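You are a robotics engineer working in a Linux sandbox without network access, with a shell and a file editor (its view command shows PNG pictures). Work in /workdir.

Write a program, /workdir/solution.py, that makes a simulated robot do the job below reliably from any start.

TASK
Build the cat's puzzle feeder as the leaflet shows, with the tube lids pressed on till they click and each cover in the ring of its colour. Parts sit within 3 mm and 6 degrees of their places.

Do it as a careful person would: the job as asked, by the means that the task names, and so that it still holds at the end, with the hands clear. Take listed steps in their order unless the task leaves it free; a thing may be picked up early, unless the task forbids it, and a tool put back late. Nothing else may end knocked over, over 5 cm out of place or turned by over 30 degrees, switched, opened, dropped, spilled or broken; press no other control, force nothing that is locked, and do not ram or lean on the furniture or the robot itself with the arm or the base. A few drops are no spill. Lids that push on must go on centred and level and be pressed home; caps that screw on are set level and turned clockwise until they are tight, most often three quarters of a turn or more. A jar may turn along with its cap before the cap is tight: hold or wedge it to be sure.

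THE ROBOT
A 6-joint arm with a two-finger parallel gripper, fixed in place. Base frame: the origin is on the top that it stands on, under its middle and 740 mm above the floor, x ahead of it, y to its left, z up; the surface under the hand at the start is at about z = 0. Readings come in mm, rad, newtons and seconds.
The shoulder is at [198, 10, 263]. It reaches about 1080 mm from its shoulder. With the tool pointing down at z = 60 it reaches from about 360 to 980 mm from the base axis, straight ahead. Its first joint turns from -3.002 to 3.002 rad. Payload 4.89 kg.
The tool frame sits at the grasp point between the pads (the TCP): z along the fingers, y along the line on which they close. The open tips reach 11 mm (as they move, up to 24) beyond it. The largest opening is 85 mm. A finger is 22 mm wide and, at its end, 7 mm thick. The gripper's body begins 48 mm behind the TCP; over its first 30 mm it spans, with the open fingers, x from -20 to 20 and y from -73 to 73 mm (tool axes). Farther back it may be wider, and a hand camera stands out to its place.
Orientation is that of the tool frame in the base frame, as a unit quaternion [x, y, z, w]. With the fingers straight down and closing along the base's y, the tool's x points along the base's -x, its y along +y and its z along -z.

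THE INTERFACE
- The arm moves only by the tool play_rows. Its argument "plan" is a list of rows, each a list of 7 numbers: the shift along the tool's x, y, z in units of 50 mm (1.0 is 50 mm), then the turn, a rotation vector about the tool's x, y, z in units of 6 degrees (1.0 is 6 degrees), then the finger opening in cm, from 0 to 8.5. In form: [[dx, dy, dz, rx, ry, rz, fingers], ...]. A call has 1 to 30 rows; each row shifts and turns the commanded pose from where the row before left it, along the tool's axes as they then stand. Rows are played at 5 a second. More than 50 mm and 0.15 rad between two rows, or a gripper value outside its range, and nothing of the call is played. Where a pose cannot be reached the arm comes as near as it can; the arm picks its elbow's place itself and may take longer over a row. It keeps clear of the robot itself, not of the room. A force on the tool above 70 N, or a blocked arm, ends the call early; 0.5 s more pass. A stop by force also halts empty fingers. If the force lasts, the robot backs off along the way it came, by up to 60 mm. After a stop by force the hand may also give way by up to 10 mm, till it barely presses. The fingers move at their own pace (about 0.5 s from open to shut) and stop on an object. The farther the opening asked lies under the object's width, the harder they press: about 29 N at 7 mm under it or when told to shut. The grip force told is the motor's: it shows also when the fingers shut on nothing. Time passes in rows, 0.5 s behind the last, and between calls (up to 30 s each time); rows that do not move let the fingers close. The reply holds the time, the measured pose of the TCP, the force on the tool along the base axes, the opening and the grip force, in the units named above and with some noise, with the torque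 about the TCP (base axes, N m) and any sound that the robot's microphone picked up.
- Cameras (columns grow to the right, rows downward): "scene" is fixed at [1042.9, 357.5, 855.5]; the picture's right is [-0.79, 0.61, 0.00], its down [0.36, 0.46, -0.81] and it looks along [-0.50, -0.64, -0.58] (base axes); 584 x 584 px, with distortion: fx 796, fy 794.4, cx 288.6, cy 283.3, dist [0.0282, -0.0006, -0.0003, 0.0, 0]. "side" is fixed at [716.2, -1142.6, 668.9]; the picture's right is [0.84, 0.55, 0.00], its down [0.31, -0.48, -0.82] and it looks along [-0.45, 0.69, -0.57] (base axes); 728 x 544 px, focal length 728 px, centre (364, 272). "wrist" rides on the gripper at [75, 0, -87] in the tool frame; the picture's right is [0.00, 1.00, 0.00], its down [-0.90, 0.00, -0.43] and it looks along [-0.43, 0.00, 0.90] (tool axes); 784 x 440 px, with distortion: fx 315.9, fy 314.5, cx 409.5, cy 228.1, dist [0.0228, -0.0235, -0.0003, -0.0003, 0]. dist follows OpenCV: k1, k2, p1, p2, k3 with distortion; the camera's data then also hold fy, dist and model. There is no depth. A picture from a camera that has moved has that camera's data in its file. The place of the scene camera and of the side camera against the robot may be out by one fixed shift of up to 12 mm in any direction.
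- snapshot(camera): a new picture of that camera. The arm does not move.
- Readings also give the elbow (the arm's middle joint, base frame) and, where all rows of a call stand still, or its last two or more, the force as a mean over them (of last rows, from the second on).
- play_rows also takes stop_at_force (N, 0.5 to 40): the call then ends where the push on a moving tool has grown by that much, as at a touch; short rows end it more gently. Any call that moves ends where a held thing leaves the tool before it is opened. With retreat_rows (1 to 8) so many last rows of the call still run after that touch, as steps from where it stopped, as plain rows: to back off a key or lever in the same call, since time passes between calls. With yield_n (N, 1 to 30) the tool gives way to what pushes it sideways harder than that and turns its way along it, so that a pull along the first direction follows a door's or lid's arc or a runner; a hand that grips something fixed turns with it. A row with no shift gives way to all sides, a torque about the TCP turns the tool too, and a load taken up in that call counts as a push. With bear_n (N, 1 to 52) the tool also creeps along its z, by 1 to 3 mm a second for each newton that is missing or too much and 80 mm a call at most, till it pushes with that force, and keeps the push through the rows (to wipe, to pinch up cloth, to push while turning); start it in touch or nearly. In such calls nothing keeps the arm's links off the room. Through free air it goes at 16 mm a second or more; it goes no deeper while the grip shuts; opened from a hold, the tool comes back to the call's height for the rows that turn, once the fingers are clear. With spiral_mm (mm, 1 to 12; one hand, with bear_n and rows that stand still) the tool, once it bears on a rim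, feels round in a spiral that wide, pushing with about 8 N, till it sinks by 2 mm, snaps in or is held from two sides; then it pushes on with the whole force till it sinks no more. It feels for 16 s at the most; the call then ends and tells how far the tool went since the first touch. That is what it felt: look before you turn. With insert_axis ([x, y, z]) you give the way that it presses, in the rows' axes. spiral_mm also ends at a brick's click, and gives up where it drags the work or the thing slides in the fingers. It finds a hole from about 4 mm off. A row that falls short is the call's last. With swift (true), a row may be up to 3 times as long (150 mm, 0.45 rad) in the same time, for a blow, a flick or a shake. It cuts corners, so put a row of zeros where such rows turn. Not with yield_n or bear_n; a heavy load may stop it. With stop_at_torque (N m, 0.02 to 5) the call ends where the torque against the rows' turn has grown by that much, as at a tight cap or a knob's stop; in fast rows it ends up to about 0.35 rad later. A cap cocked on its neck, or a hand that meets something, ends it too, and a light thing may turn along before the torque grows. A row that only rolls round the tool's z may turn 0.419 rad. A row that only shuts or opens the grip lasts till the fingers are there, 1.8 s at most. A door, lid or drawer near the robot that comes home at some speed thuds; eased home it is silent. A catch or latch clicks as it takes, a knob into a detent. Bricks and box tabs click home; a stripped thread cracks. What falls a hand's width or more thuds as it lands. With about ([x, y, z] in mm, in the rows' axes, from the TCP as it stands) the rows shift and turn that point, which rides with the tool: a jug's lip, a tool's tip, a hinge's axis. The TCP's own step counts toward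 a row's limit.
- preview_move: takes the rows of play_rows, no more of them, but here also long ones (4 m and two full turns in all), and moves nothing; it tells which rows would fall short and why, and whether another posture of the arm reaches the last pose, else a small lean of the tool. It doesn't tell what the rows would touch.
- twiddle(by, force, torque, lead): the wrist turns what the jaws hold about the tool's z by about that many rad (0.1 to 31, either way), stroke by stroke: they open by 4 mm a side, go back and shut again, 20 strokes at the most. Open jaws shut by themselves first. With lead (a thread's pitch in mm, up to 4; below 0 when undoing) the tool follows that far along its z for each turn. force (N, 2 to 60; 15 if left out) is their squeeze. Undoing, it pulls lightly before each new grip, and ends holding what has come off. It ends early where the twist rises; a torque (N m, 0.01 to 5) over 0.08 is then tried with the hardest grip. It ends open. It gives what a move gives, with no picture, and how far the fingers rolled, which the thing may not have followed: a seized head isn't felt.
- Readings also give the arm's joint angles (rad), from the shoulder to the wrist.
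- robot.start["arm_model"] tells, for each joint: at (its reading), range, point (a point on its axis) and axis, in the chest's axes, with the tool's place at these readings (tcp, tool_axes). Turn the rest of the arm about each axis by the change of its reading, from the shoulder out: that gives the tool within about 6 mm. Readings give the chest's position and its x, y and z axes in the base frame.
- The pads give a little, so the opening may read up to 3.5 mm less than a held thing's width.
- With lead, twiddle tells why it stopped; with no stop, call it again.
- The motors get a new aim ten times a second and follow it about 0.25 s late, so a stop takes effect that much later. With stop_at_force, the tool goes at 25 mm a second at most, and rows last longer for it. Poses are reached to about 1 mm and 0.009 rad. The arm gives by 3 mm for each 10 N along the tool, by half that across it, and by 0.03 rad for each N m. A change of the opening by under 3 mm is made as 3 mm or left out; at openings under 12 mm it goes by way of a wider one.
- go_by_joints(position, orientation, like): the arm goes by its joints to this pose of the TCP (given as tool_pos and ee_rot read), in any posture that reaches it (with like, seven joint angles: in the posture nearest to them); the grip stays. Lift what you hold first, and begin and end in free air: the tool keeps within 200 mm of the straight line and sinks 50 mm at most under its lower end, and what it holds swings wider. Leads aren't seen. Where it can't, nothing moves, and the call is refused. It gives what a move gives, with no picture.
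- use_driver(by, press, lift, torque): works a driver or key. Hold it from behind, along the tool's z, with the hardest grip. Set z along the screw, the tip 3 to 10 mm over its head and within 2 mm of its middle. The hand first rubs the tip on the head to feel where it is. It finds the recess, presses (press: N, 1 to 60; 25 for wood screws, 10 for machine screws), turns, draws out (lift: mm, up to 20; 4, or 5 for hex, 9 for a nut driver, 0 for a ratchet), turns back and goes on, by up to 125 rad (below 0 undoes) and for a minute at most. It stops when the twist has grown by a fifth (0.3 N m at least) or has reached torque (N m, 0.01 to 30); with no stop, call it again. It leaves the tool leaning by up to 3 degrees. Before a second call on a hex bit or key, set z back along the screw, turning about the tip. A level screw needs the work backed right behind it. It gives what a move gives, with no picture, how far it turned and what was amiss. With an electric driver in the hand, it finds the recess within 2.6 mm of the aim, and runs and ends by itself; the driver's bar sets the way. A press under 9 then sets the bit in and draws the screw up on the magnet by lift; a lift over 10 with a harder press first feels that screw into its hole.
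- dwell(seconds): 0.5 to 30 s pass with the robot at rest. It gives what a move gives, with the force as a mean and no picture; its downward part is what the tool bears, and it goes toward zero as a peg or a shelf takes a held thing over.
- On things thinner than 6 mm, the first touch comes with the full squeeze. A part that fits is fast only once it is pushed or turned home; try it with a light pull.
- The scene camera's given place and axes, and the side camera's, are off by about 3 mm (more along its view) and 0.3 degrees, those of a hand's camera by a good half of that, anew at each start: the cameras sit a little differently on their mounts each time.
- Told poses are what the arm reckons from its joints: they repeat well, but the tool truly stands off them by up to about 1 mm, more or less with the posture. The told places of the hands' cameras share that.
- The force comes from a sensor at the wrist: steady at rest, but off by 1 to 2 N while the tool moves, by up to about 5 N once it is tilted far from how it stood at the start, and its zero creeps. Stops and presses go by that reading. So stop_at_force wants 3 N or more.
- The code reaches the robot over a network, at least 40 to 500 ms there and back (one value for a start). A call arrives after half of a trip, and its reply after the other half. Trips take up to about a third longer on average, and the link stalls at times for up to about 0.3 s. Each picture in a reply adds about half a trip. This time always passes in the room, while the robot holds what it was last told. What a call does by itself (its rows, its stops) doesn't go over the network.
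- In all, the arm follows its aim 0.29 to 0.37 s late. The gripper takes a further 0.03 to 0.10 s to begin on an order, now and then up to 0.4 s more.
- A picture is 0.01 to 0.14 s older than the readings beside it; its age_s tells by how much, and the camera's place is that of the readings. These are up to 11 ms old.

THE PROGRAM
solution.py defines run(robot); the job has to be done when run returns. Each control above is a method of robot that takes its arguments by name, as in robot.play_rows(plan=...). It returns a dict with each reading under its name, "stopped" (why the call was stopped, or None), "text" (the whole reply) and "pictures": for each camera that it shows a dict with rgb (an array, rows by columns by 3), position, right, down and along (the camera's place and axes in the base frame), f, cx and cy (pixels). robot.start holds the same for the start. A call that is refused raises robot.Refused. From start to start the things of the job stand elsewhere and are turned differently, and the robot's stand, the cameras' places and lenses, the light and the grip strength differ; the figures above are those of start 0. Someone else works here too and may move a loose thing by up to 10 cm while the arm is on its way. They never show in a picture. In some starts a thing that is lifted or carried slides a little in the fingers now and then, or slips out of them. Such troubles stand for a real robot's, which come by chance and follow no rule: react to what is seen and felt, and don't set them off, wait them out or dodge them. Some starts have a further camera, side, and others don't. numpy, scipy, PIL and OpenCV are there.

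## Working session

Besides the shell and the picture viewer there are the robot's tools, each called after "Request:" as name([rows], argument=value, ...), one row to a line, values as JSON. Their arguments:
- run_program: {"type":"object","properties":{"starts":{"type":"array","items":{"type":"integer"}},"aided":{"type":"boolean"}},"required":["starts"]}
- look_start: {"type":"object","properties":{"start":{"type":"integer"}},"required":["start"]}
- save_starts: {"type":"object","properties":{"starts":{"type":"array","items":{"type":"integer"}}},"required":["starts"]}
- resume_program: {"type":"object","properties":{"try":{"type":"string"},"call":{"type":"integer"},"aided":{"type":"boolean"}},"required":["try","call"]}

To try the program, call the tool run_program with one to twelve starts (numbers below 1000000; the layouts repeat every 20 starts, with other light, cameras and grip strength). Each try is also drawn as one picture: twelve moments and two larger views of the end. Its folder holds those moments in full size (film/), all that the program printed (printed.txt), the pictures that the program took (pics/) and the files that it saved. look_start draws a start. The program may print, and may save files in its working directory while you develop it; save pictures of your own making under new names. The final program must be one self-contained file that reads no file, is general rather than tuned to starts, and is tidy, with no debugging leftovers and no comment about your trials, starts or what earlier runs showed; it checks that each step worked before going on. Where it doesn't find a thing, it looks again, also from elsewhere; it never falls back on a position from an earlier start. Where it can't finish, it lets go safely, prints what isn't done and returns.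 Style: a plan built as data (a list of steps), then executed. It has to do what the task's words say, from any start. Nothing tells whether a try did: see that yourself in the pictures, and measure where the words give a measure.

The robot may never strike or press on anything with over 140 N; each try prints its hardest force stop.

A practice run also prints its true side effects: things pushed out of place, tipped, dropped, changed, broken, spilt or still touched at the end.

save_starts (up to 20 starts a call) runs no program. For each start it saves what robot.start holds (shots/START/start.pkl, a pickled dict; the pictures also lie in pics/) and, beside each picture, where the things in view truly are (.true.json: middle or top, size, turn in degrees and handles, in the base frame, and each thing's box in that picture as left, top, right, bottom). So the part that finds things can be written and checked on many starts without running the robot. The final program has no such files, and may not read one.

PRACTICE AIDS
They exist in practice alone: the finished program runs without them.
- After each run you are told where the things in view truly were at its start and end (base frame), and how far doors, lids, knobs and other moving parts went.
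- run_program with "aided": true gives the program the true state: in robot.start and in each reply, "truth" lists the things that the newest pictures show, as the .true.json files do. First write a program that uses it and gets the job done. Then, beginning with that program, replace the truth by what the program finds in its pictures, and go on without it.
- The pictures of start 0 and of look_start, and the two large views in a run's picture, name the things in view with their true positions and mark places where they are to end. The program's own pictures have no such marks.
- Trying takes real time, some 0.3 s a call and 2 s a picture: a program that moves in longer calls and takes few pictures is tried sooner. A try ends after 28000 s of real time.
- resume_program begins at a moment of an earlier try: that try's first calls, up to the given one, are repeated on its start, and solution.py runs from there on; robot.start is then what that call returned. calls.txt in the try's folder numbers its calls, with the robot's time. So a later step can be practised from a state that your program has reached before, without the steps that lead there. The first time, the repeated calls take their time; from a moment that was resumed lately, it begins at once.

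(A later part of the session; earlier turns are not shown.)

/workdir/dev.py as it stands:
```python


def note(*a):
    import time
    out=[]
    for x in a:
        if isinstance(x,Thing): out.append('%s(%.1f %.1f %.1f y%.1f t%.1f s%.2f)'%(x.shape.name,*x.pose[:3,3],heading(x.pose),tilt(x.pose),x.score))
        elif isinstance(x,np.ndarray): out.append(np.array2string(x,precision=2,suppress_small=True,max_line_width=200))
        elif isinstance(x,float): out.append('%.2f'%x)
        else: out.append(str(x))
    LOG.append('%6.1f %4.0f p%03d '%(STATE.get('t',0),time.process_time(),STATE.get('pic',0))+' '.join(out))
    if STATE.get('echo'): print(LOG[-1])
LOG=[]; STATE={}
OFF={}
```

View /workdir/runs/019_start9/film.png

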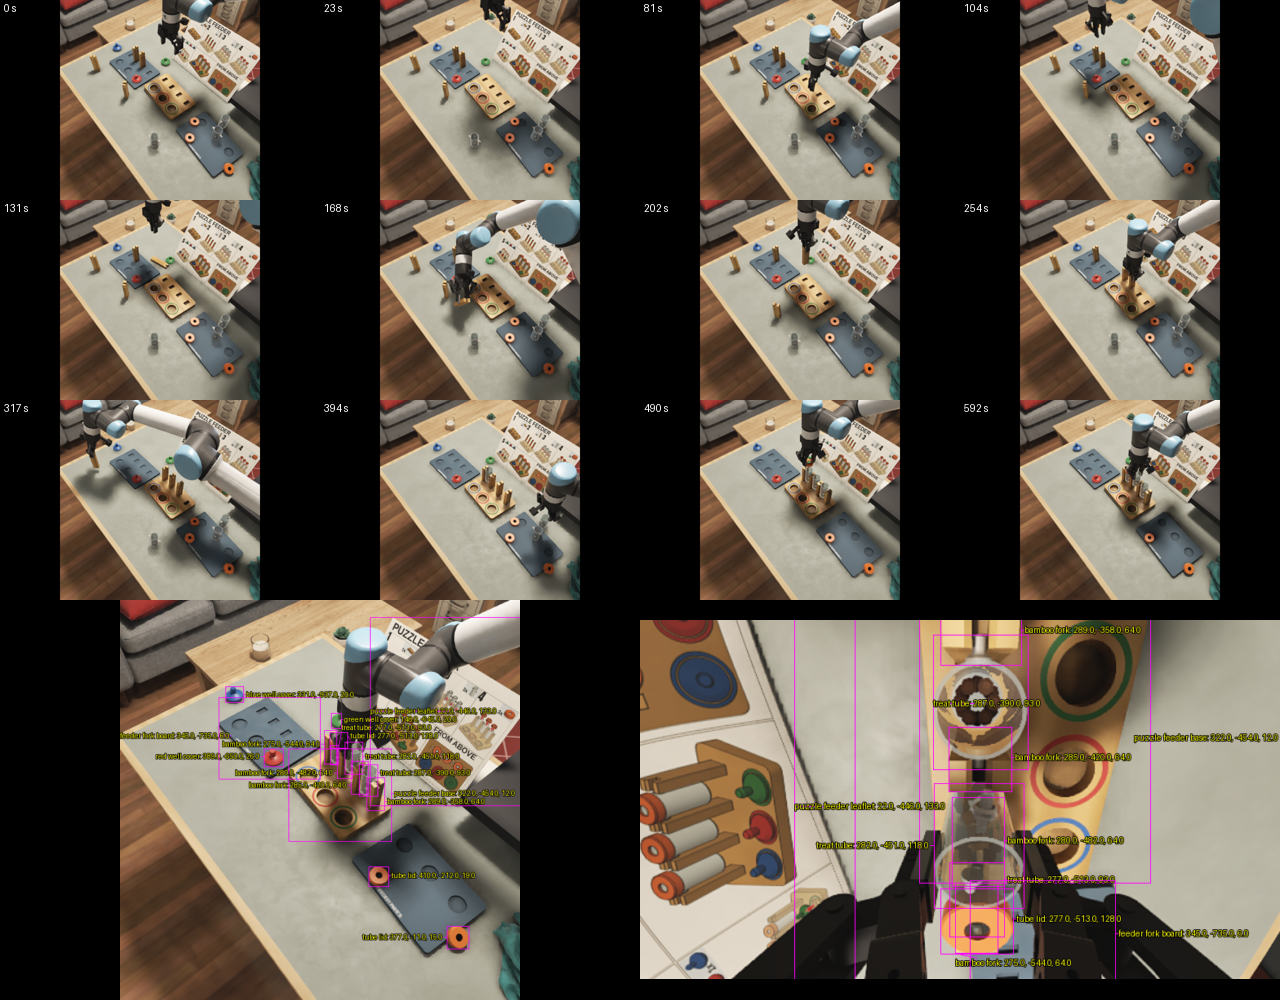

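```bash
cd /workdir && wc -l src/*.py dev.py devrun.py && cat src/10_head.py src/20_shapes.py
```

```text
  120 src/10_head.py
  228 src/20_shapes.py
  116 src/30_view.py
  110 src/40_fit.py
  202 src/45_find.py
  203 src/50_kin.py
  144 src/60_arm.py
  196 src/70_bench.py
  125 src/75_grip.py
  439 src/80_build.py
   14 dev.py
   39 devrun.py
 1936 total
"""Builds the cat's puzzle feeder: forks into the base, tubes onto the forks, lids, covers.

Parts are found by matching edge models to the hand camera's pictures. Grips and ways are
chosen with a model of the arm and the table. Lengths are in mm, in the robot's base frame.
"""
from dataclasses import dataclass, field, replace
from functools import cache, cached_property
from itertools import permutations

import cv2
import numpy as np
from scipy.spatial.transform import Rotation

X, Y, Z = np.eye(3)


# ---------------------------------------------------------------- poses (4 x 4 matrices)

def pose(position=(0, 0, 0), rotation=np.eye(3)):
    matrix = np.eye(4)
    matrix[:3, :3], matrix[:3, 3] = rotation, position
    return matrix


def shift(x=0.0, y=0.0, z=0.0):
    return pose((x, y, z))


def turn(axis, degrees):
    return pose(rotation=Rotation.from_rotvec(np.radians(degrees) * axis).as_matrix())


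def inverse(matrix):
    return np.linalg.inv(matrix)


def transform(matrix, points):
    """Points (..., n, 3) moved by poses (..., 4, 4)."""
    return points @ np.swapaxes(matrix[..., :3, :3], -1, -2) + matrix[..., None, :3, 3]


def twist(step):
    """The pose of a shift and a rotation vector, given as six numbers."""
    return pose(step[:3], Rotation.from_rotvec(step[3:]).as_matrix())


def difference(start, end):
    """Shift and rotation vector from one pose to another, in the axes of the first."""
    step = inverse(start) @ end
    return np.r_[step[:3, 3], Rotation.from_matrix(step[:3, :3]).as_rotvec()]


def between(start, end, share):
    return start @ twist(share * difference(start, end))


def heading(matrix):
    return np.degrees(np.arctan2(matrix[1, 0], matrix[0, 0]))


def tilt(matrix):
    return np.degrees(np.arccos(np.clip(matrix[2, 2], -1, 1)))


def distance(a, b):
    return np.linalg.norm(a[:3, 3] - b[:3, 3])


def unit(vectors):
    return vectors / np.maximum(np.linalg.norm(vectors, axis=-1, keepdims=True), 1e-9)


def hand(yaw, lean=0.0):
    """Fingers down, the camera looking toward yaw; lean swings the fingers toward the camera."""
    return turn(Z, yaw) @ turn(Y, 180 + lean)


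@dataclass
class Solid:
    """A box whose upright edges may be rounded, up to a cylinder."""
    pose: np.ndarray
    half: tuple
    rounding: float = 0.0

    def moved(self, by):
        return Solid(by @ self.pose, self.half, self.rounding)

    def distance(self, points):
        q = np.abs((points - self.pose[:3, 3]) @ self.pose[:3, :3]) - self.half
        x, y, z = q[..., 0] + self.rounding, q[..., 1] + self.rounding, q[..., 2]
        flat = np.hypot(np.maximum(x, 0), np.maximum(y, 0)) + np.minimum(np.maximum(x, y), 0)
        flat -= self.rounding
        return np.hypot(np.maximum(flat, 0), np.maximum(z, 0)) + np.minimum(np.maximum(flat, z), 0)

    def hides(self, points, eye):
        """Which points it hides from an eye."""
        toward, gone = unit(eye - points), np.full(len(points), 1.5)
        for _ in range(10):
            gap = self.distance(points + gone[:, None] * toward)
            gone = np.minimum(gone + np.maximum(gap, 0), np.linalg.norm(eye - points, axis=1))
        return gap < 0.7

    def hull(self):
        """Points whose convex hull is the solid."""
        angles = np.radians(np.arange(11.25, 360, 22.5))
        out = np.c_[np.cos(angles), np.sin(angles)]
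        rim = np.sign(out) * (np.array(self.half[:2]) - self.rounding) + self.rounding * out
        ends = [np.c_[rim, np.full(len(rim), side * self.half[2])] for side in (-1, 1)]
        return transform(self.pose, np.vstack(ends))


def box(x, y, z, rounding=0.0):
    """A solid from its ranges along the three axes."""
    limits = np.array([x, y, z], float)
    return Solid(pose(limits.mean(1)), tuple(np.ptp(limits, axis=1) / 2), rounding)


def cylinder(radius, low, high):
    return box((-radius, radius), (-radius, radius), (low, high), radius)


# ---------------------------------------------------------------- what the things look like

ALWAYS = np.zeros(3)


def straight(start, end, first=ALWAYS, second=None, step=3.0):
    """Samples of an edge, as rows of point, stretch of the edge and three face normals.

    A sample is seen where its first or second face is turned to the eye, and its third too.
    """
    start, end = np.array(start, float), np.array(end, float)
    count = max(round(np.linalg.norm(end - start) / step), 2)
    points = start + np.outer((np.arange(count) + 1) / (count + 1), end - start)
    faces = first, first if second is None else second, ALWAYS
    return np.array([[point, (end - start) / count, *faces] for point in points])


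def circle(radius, z, first=None, second=None, third=None, count=48):
    """Samples of a level circle. Faces are given in degrees: 0 is outward, 90 is up."""
    angles = np.linspace(0, 2 * np.pi, count, endpoint=False)
    out = np.c_[np.cos(angles), np.sin(angles), 0 * angles]
    faces = [0 * out if face is None else np.cos(np.radians(face)) * out + np.sin(np.radians(face)) * Z
             for face in (first, first if second is None else second, third)]
    return np.stack([radius * out + z * Z, np.cross(Z, out) * 2 * np.pi * radius / count, *faces], 1)


def rim(radius, z, upper, lower, count=48):
    """A circle between two faces that is an edge only as part of the outline."""
    return np.vstack([circle(radius, z, upper, third=lower + 180, count=count),
                      circle(radius, z, lower, third=upper + 180, count=count)])


def rectangle(x, y, z, corner=0.0, step=3.0):
    """The sides of a level rectangle that faces up, without its rounded corners."""
    return np.vstack([straight((x[0] + corner, side, z), (x[1] - corner, side, z), Z, step=step) for side in y]
                     + [straight((side, y[0] + corner, z), (side, y[1] - corner, z), Z, step=step) for side in x])


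def moved(edges, by):
    edges = edges @ by[:3, :3].T
    edges[:, 0] += by[:3, 3]
    return edges


@dataclass(eq=False)
class Shape:
    """A kind of thing. Its frame has the origin under its middle and z upward."""
    name: str
    solids: list                    # what the hand must keep clear of
    edges: np.ndarray               # see straight()
    barrels: list = field(default_factory=list)     # (axis samples, radius): outlines of round parts
    colour: str = ""
    spots: list = field(default_factory=list)       # points that show the colour
    round: bool = False             # its body is round about z
    period: float = 180.0           # the turn about z after which it looks the same; 0 for any
    rests: list = field(default_factory=list)       # ways of lying, other than upright
    pinches: list = field(default_factory=list)     # (width, yaws, height, depths of the finger tips)
    topples: tuple = (0,)           # tilts from which it falls onto its foot
    sure: float = 0.5               # the score from which a find is beyond doubt
    slant: float = 10.0             # the lean of the fingers up to which it is seated without a new grip
    entry: float = 0.0              # how deep it goes into its seat
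    recess: float = 0.0             # how deep other things may lie in it

    def outline(self, eyes):
        """Edge points, their directions and which are seen, for eyes (n, 3) in its frame."""
        eyes = eyes.astype(np.float32)
        points, along, *faces = np.moveaxis(self.edges.astype(np.float32), 1, 0)
        least = 0.04 * np.linalg.norm(eyes, axis=1, keepdims=True)
        facing = [(eyes @ face.T - np.sum(points * face, 1) > least) | ~face.any(1) for face in faces]
        seen = (facing[0] | facing[1]) & facing[2]
        size = (len(eyes), len(points), 3)
        parts = [(np.broadcast_to(points, size), np.broadcast_to(along, size), seen)]
        for line, radius in self.barrels:
            line, stretch = line[:, 0].astype(np.float32), line[0, 1].astype(np.float32)
            axis = unit(stretch)
            across = eyes - line[0] - np.outer((eyes - line[0]) @ axis, axis)
            near = np.minimum(radius / np.linalg.norm(across, axis=1, keepdims=True), 1)
            for side in (-1, 1):
                out = near * unit(across) + side * np.sqrt(1 - near ** 2) * np.cross(axis, unit(across))
                side_line = line + radius * out[:, None]
                parts.append((side_line, np.broadcast_to(stretch, side_line.shape),
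                              np.repeat(near < 0.6, len(line), 1)))
        return [np.concatenate(column, 1) for column in zip(*parts)]

    @cached_property
    def hull(self):
        return np.vstack([solid.hull() for solid in self.solids])

    @cached_property
    def balls(self):
        """Points on its surface, as balls without size."""
        low, high = (np.vstack([solid.hull()[first:first + 16] for solid in self.solids]) for first in (0, 16))
        points = np.linspace(low, high, int(np.ptp(self.hull[:, 2]) / 30) + 2)[:, ::2].reshape(-1, 3)
        return np.c_[points, np.ones(len(points))]

    @cached_property
    def middle(self):
        return (self.hull.min(0) + self.hull.max(0)) / 2

    def thinned(self, count):
        """The same shape with about so many edge samples."""
        every = max(round(len(self.edges) / count), 1)
        return replace(self, edges=self.edges[::every],
                       barrels=[(line[every // 2::every], radius) for line, radius in self.barrels
                                if len(line) > every // 2])


BASE_TOP, SLOT_FLOOR, BOARD_TOP, POCKET_FLOOR = 24.0, 6.0, 12.0, 6.0
SLOTS = [(x, 40.0) for x in (-93.0, -31.0, 31.0, 93.0)]
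WELLS = [(x, -42.0) for x in (-78.0, 0.0, 78.0)]
FORK_HEIGHT, TUBE_HEIGHT, PIN_HEIGHT, LID_HEIGHT = 115.0, 78.0, 56.0, 13.0
ALL_ROUND = range(0, 360, 15)
TUBE_FOOT, LID_FOOT, COVER_FOOT = 54.0, 122.0, 17.0       # heights in the finished feeder


def base_shape():
    edges = [rectangle((-124.7, 124.7), (-79.8, 79.8), BASE_TOP, corner=16, step=8)]
    edges += [rectangle((x - 8.5, x + 8.5), (y - 15.5, y + 15.5), BASE_TOP) for x, y in SLOTS]
    edges += [moved(circle(radius, BASE_TOP, 90, count=36), shift(*well))
              for well in WELLS for radius in (22.55, 29, 33.9)]
    spots = [(x, y, BASE_TOP) for x in (-112, -62, 0, 62, 112) for y in (4, 68)]
    return Shape("base", [box((-125, 125), (-80, 80), (0, BASE_TOP), 12)], np.vstack(edges),
                 colour="wood", spots=spots, period=360, recess=BASE_TOP - COVER_FOOT)


def fork_shape():
    top, notch = FORK_HEIGHT, FORK_HEIGHT - 14
    edges = []
    for sy in (-1, 1):
        edges += [straight((-8, 15 * sy, top), (8, 15 * sy, top), Z, sy * Y, step=2),
                  straight((-8, 15 * sy, 2), (8, 15 * sy, 2), -Z, sy * Y, step=4),
                  straight((-8, 6.5 * sy, top), (8, 6.5 * sy, top), Z, step=4),
                  straight((8 * sy, -15, 2), (8 * sy, 15, 2), -Z, sy * X, step=5),
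                  straight((8 * sy, -3.5, notch), (8 * sy, 3.5, notch), sy * X)]
        for sx in (-1, 1):
            edges += [straight((8 * sx, 15 * sy, 6), (8 * sx, 15 * sy, top), sx * X, sy * Y, step=6),
                      straight((8 * sx, 6.5 * sy, top), (8 * sx, 15 * sy, top), Z, sx * X, step=2),
                      straight((8 * sx, 3.5 * sy, notch), (8 * sx, 3.5 * sy, top - 3), sx * X, step=3.5)]
    return Shape("fork", [box((-8, 8), (-15, 15), (0, top))], np.vstack(edges), colour="wood",
                 spots=[(0, y, z) for y in (-9, 9) for z in (20, 50, 80, 108)],
                 rests=[turn(Y, 90), turn(X, 90)],
                 slant=32, entry=18,
                 pinches=[(width, yaws, height, (12, 5)) for height in (100, 62, 20)
                          for width, yaws in ((16, (90, 270)), (30, (0, 180)))])


def tube_shape():
    edges = [circle(19.2, TUBE_HEIGHT, 90, 0), circle(17.2, TUBE_HEIGHT, 90), rim(18.5, 1.5, 0, -90, 30)]
    barrels = [(straight((0, 0, 4), (0, 0, TUBE_HEIGHT), step=4), 18.8)]
    for side in (-90, 90):
        pin = shift(z=PIN_HEIGHT) @ turn(Y, side)
        edges += [moved(np.vstack([rim(2.9, 29.1, 90, 0, 12), rim(5.7, 21.1, 90, 0, 18),
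                                   rim(5.7, 18.4, 0, -90, 18)]), pin)]
        barrels += [(moved(straight((0, 0, 23), (0, 0, 29.5), step=1.5), pin), 2.9)]
    return Shape("tube", [cylinder(19, 0, TUBE_HEIGHT),
                          box((-29.5, 29.5), (-3, 3), (PIN_HEIGHT - 3, PIN_HEIGHT + 3))],
                 np.vstack(edges), barrels, colour="glass",
                 spots=[(x, y, z) for x, y in ((-8, -8), (8, 8), (8, -8)) for z in (30, 48, 66)],
                 round=True, rests=[turn(X, 90)], sure=0.35, entry=14,
                 pinches=[(38, (0, 180), 66, (10, 5)), (38, ALL_ROUND, 66, (10, 5)),
                          (38, range(0, 360, 30), 36, (10, 5))])


def lid_shape():
    """Its rim is rounded and looks different in each light, so only its outline and its hole count."""
    edges = [circle(20.8, LID_HEIGHT, 90, third=225), rim(21.65, 11.7, 45, 0), circle(21.6, 0, 0, -90),
             circle(19.5, 0, -90)]
    for upper, lower, up in ((LID_HEIGHT, 11, 90), (11, LID_HEIGHT, -90)):
        edges += [circle(7.7, upper, up, third=0, count=30), circle(7.7, lower, 180, third=up, count=30)]
    return Shape("lid", [cylinder(21.7, 0, LID_HEIGHT)], np.vstack(edges),
                 barrels=[(straight((0, 0, 0), (0, 0, LID_HEIGHT)), 21.65)], colour="orange",
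                 spots=list(circle(15, LID_HEIGHT - 1, count=8)[:, 0]), round=True, period=0,
                 rests=[turn(X, angle) for angle in (25, 180, 155, 90)], sure=0.6, topples=(0, 30, 60), entry=10,
                 pinches=[(43.3, ALL_ROUND, 8, (5.5, 4, 2.5)), (43.3, range(0, 360, 30), 4, (4, 2.5))])


def cover_shape(colour):
    edges = [circle(26.8, 6.5, 0, -90), circle(27, 10.8, 70), circle(7.05, 40, 90, count=30),
             circle(22, 0, -90)]
    return Shape(colour + " cover", [cylinder(27, 0, 13), cylinder(16, 13, 18), cylinder(9, 18, 40)],
                 np.vstack(edges), barrels=[(straight((0, 0, 24), (0, 0, 36)), 8.5)], colour=colour,
                 spots=list(circle(18, 14, count=8)[:, 0]) + [(0, 0, 35)], round=True, period=0,
                 rests=[turn(X, 122)], topples=(0, 20, 35), slant=32, entry=7,
                 pinches=[(17.7, ALL_ROUND, 32, (9, 5))])


def board_shape():
    return Shape("board", [box((-130, 130), (-90, 90), (0, BOARD_TOP), 8)],
                 rectangle((-130, 130), (-90, 90), BOARD_TOP, corner=12, step=8), colour="slate",
                 spots=[(x, y, BOARD_TOP) for x in (-115, -45, 45, 115) for y in (-72, 0, 76)],
                 recess=BOARD_TOP - POCKET_FLOOR)


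def leaflet_shape():
    panel = shift(y=-96) @ turn(X, 60.5)
    return Shape("leaflet", [box((-210, 210), (3, 304), (-5, 1)).moved(panel),
                             box((-150, 150), (-60, 96), (0, 60)), box((-110, 110), (0, 96), (0, 170))],
                 moved(rectangle((-210, 210), (0, 304), 0, step=10), panel), period=360, sure=0.4,
                 spots=[(panel @ shift(x, y))[:3, 3] for x in (-160, -50, 50, 160) for y in (50, 150, 250)])


BASE, FORK, TUBE, LID = base_shape(), fork_shape(), tube_shape(), lid_shape()
BOARD, LEAFLET = board_shape(), leaflet_shape()
COVERS = {colour: cover_shape(colour) for colour in ("green", "red", "blue")}


@dataclass(eq=False)
class Thing:
    shape: Shape
    pose: np.ndarray
    score: float = 0.0
    placed: bool = False
    checked: bool = False           # seen from close by
    tries: int = 0                  # how often the hand has gone for it

    @property
    def middle(self):
        return transform(self.pose, self.shape.middle[None])[0]

    @property
    def solids(self):
        return [solid.moved(self.pose) for solid in self.shape.solids]


def solids_of(things, *without):
    return [solid for thing in things if thing not in without for solid in thing.solids]
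```

```bash
cd /workdir && cat src/30_view.py src/40_fit.py
```

```text
# ---------------------------------------------------------------- pictures

# hue and its span in degrees, least and most saturation, with the table taken as grey
COLOURS = {"orange": (22, 18, 0.38, 2), "wood": (40, 28, 0.2, 2), "red": (0, 14, 0.35, 2),
           "green": (125, 28, 0.2, 2), "blue": (218, 16, 0.4, 2), "teal": (180, 16, 0.27, 2),
           "slate": (212, 22, 0.15, 0.5), "glass": (195, 45, 0.04, 0.5)}

CAMERA_PLACE = (75.0, 0.0, -87.0)       # in the tool frame


def finger_hulls(opening):
    """Point sets in the tool frame whose hulls cover the gripper as its camera sees it."""
    tip, gap = finger_reach(opening), opening / 2
    profiles = [(11.5, [(gap - 0.3, tip), (gap + 7.5, tip), (gap - 0.3, tip - 38), (gap + 7.5, tip - 38)]),
                (8, [(gap + 6, tip - 6), (gap + 15, tip - 12), (gap + 17, tip - 40), (gap + 6, tip - 40)]),
                (20, [(gap, tip - 41), (gap + 14, tip - 41), (22, -90), (5, -90)]),
                (12, [(gap, tip - 38), (gap + 32, tip - 44), (70 + 0.1 * opening, -80), (20, -90)]),
                (30, [(0, -64), (40, -64), (0, -90), (40, -90)])]
    return [np.array([(x, side * y, z) for x in (-half, half) for y, z in profile])
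            for half, profile in profiles for side in (-1, 1)]


def sample(image, pixels):
    """Values of an image at pixel places (..., 2), interpolated."""
    flat = np.asarray(pixels, np.float32).reshape(-1, 2)
    rows = np.pad(flat, ((0, 1024 - len(flat) % 1024), (0, 0))).reshape(-1, 1024, 2)
    values = cv2.remap(image, rows, None, cv2.INTER_LINEAR)
    return values.reshape(-1, *image.shape[2:])[:len(flat)].reshape(*pixels.shape[:-1], *image.shape[2:])


def camera_pose(picture):
    axes = np.c_[picture["right"], picture["down"], picture["along"]]
    return pose(picture["position"], Rotation.from_matrix(axes).as_matrix())


@dataclass
class Mount:
    """Where the hand camera is told to sit on the tool, and how it truly sits against that."""
    told: np.ndarray
    error: np.ndarray = field(default_factory=pose)
    balance: np.ndarray = field(default_factory=lambda: np.ones(3, np.float32))


class View:
    """A picture of the hand camera, freed of its lens's distortion."""

    def __init__(self, picture, mount, opening, load=()):
        self.mount, self.told = mount, camera_pose(picture)
        self.lens = np.array([[picture["f"], 0, picture["cx"]],
                              [0, picture.get("fy", picture["f"]), picture["cy"]], [0, 0, 1]])
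        raw = np.asarray(picture["rgb"])[..., :3].astype(np.float32)
        source, _ = cv2.initUndistortRectifyMap(self.lens, np.array(picture.get("dist", np.zeros(5))),
                                                None, self.lens, raw.shape[1::-1], cv2.CV_32FC2)
        self.rgb = cv2.GaussianBlur(cv2.remap(raw, source, None, cv2.INTER_CUBIC), (0, 0), 0.7)
        self.clear = np.all((source > 4) & (source < np.array(raw.shape[1::-1]) - 5), -1).astype(np.float32)
        for hull in [*finger_hulls(opening), *load]:
            outline = cv2.convexHull(np.round(self.project(transform(self.tool, hull))).astype(np.int32))
            cv2.fillConvexPoly(self.clear, outline, 0)
        self.fields = {}

    @property
    def camera(self):
        return self.told @ self.mount.error

    @property
    def tool(self):
        return self.told @ inverse(self.mount.told)

    def project(self, points):
        """Pixel places of points; those beside or behind the camera land far outside."""
        local = transform(inverse(self.camera), points) @ self.lens.T
        return np.clip(local[..., :2] / np.maximum(local[..., 2:], 1.0), -9000, 9000)

    def shows(self, points):
        return sample(self.clear, self.project(points)) > 0.99

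    @cached_property
    def gradients(self):
        return [cv2.Sobel(self.rgb, cv2.CV_32F, dx, 1 - dx, scale=1 / 8) for dx in (1, 0)]

    @cached_property
    def grain(self):
        """The gradient that noise alone makes."""
        gx, gy = self.gradients
        return max(float(np.median(np.sqrt(np.sum(gx * gx + gy * gy, -1))[self.clear > 0])), 0.8)

    def forget(self):
        """Keeps only the newest of the derived pictures."""
        self.fields = dict(list(self.fields.items())[-3:])

    def edges(self, blur):
        """The direction of edges as a doubled angle, of length 1 on a plain edge; then the mask."""
        if blur not in self.fields:
            self.forget()
            gx, gy = self.gradients
            xx, yy, xy = np.sum(gx * gx, -1), np.sum(gy * gy, -1), np.sum(gx * gy, -1)
            doubled = np.dstack([yy - xx, -2 * xy]) / (xx + yy + (2.5 * self.grain) ** 2)[..., None]
            self.fields[blur] = np.dstack([cv2.GaussianBlur(doubled, (0, 0), blur), self.clear])
        return self.fields[blur]

    def colour(self, name):
        """How much each pixel has the named colour, from 0 to 1, or edges nearby; then the mask."""
        if name not in self.fields:
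            self.forget()
            if name:
                hue, saturation, value = cv2.split(cv2.cvtColor(self.rgb * self.mount.balance / 255, cv2.COLOR_RGB2HSV))
                middle, span, least, most = COLOURS[name]
                off = np.abs((hue - middle + 180) % 360 - 180)
                share = 0.5 + np.minimum.reduce([(span - off) / 6, (saturation / least - 1) * 2,
                                                 (most - saturation) / 0.1, (value - 0.1) / 0.05])
            else:
                plain = np.linalg.norm(self.edges(1.0)[..., :2], axis=-1) > 0.3
                share = cv2.dilate(plain.astype(np.float32), np.ones((17, 17)))
            self.fields[name] = np.dstack([np.clip(share, 0, 1), self.clear])
        return self.fields[name]


# ---------------------------------------------------------------- fitting shapes to pictures

def drawn(view, poses, points, along):
    """Pixel places and stretches in a view of edge samples (n, m, 3) of a shape at n poses."""
    matrix = (view.lens @ (inverse(view.camera) @ poses)[:, :3]).astype(np.float32)
    place = transform(matrix, points)
    ahead = along @ np.swapaxes(matrix[:, :, :3], 1, 2)
    depth = np.maximum(place[..., 2:], 1.0)
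    pixels = place[..., :2] / depth
    return pixels, (ahead[..., :2] - pixels * ahead[..., 2:]) / depth


def eyes_of(view, poses):
    return np.einsum("nji,nj->ni", poses[:, :3, :3], view.camera[:3, 3] - poses[:, :3, 3])


def edge_match(shape, poses, view, blur):
    """For each pose and edge sample: how well the view has that edge, and its share of the
    whole outline, which is zero where the view does not show its place."""
    points, along, seen = shape.outline(eyes_of(view, poses))
    pixels, stretches = drawn(view, poses, points, along)
    found = sample(view.edges(blur), pixels)
    dx, dy = stretches[..., 0], stretches[..., 1]
    square = dx * dx + dy * dy + 1e-6
    match = (found[..., 0] * (dx * dx - dy * dy) + found[..., 1] * 2 * dx * dy) / square
    lengths = np.sqrt(square) * seen
    return match, lengths / np.maximum(lengths.sum(1, keepdims=True), 1e-3) * (found[..., 2] > 0.99)


def unhidden(shape, place, view, others):
    """Which edge samples of a shape no other solid hides."""
    points = transform(place, shape.outline(eyes_of(view, place[None]))[0][0])
    eye, middle = view.camera[:3, 3], points.mean(0)
    size = np.linalg.norm(points - middle, axis=1).max()
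    free = np.ones(len(points), bool)
    for solid in others:
        if solid.distance(np.linspace(middle, eye, 24)).min() < size + 10:
            free &= ~solid.hides(points, eye)
    return free


def edge_offsets(view, pixels, normals, reach):
    """How far along each normal the likeliest edge lies, in pixels, and how plain it is."""
    steps = np.arange(-np.ceil(reach) - 1, np.ceil(reach) + 1.1, 0.5)
    places = pixels[:, None] + steps[:, None] * normals[:, None]
    gx, gy = (sample(gradient, places) for gradient in view.gradients)
    nx, ny = normals[:, 0, None, None], normals[:, 1, None, None]
    across, along = np.sum((gx * nx + gy * ny) ** 2, -1), np.sum((gy * nx - gx * ny) ** 2, -1)
    strength = np.sqrt(across)
    plain = np.maximum(across - 3 * along, 0) / (across + (3 * view.grain) ** 2)
    peak = (strength[:, 1:-1] >= strength[:, :-2]) & (strength[:, 1:-1] > strength[:, 2:])
    peak &= sample(view.clear, places)[:, 1:-1] > 0.99
    best = 1 + np.argmax(peak * plain[:, 1:-1] * np.exp(-(steps[1:-1] / reach) ** 2), 1)
    rows = np.arange(len(pixels))
    before, at, after = (strength[rows, np.clip(best + i, 0, len(steps) - 1)] for i in (-2, 0, 2))
    finer = np.clip(0.5 * (after - before) / np.maximum(2 * at - before - after, 1e-3), -0.5, 0.5)
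    return steps[best] + finer, plain[rows, best] * peak[rows, best - 1]


def edge_equations(shape, place, pivot, view, free, reach):
    """Offsets of the edges, their weights, and how they change as the pivot or the camera moves."""
    points, along, seen = shape.outline(eyes_of(view, place[None]))
    pixels, stretches = drawn(view, place[None], points, along)
    used = seen[0] & free & (sample(view.clear, pixels[0]) > 0.99)
    if not used.any():
        return np.zeros(0), np.zeros(0), np.zeros((0, 12))
    points, pixels, stretches = transform(place, points[0, used]), pixels[0, used], stretches[0, used]
    normals = unit(stretches @ np.array([[0, 1], [-1, 0]]))
    offsets, plain = edge_offsets(view, pixels, normals, reach)
    weights = np.minimum(np.linalg.norm(stretches, axis=1) / 3, 1.5) * plain / (1 + (offsets / (0.35 * reach)) ** 2)
    local = transform(inverse(view.camera), points)
    pull = np.c_[normals, -np.sum(normals * pixels, 1)] @ view.lens / local[:, 2:]
    own = pull @ view.camera[:3, :3].T @ pivot[:3, :3]
    return offsets, weights, np.c_[own, np.cross(transform(inverse(pivot), points), own),
                                   -pull, -np.cross(local, pull)]


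def fit(shape, start, views, freedom, others, reaches, pivot=None, mount=None):
    """The pose near start at which a shape's edges lie on those of the views.

    freedom tells how far it may move: mm along the pivot's axes, then degrees about them. The
    pivot is an upright frame at its middle unless given. Edges are sought as many pixels
    away as each of the reaches. With a mount, the camera's seat on the hand is fitted too.
    """
    first = pivot = pose(transform(start, shape.middle[None])[0]) if pivot is None else pivot
    riding = inverse(pivot) @ start
    count = 12 if mount else 6
    stiffness = np.r_[freedom[:3], np.radians(freedom[3:]), 1.5, 1.5, 3.0, [0.004] * 3][:count] ** -2
    free = [unhidden(shape, start, view, others) for view in views]
    for reach in reaches:
        equations = [edge_equations(shape, pivot @ riding, pivot, view, mask, reach)
                     for view, mask in zip(views, free)]
        offsets, weights, slopes = (np.concatenate(column) for column in zip(*equations))
        weighted = slopes[:, :count].T * weights / (0.8 * reach) ** 2
        gone = np.r_[difference(first, pivot), difference(pose(), mount.error) if mount else []]
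        step = np.linalg.solve(weighted @ slopes[:, :count] + np.diag(stiffness),
                               weighted @ offsets - gone * stiffness)
        pivot = pivot @ twist(step[:6])
        if mount:
            mount.error = mount.error @ twist(step[6:])
    return pivot @ riding


def support(shape, place, view, others=(), blur=0.6):
    """The share of a shape's edges that a view bears out, and the share that it could show."""
    match, share = edge_match(shape, place[None], view, blur)
    share = share[0] * unhidden(shape, place, view, others)
    return float(match[0] @ share / max(share.sum(), 1e-3)), float(share.sum())
```

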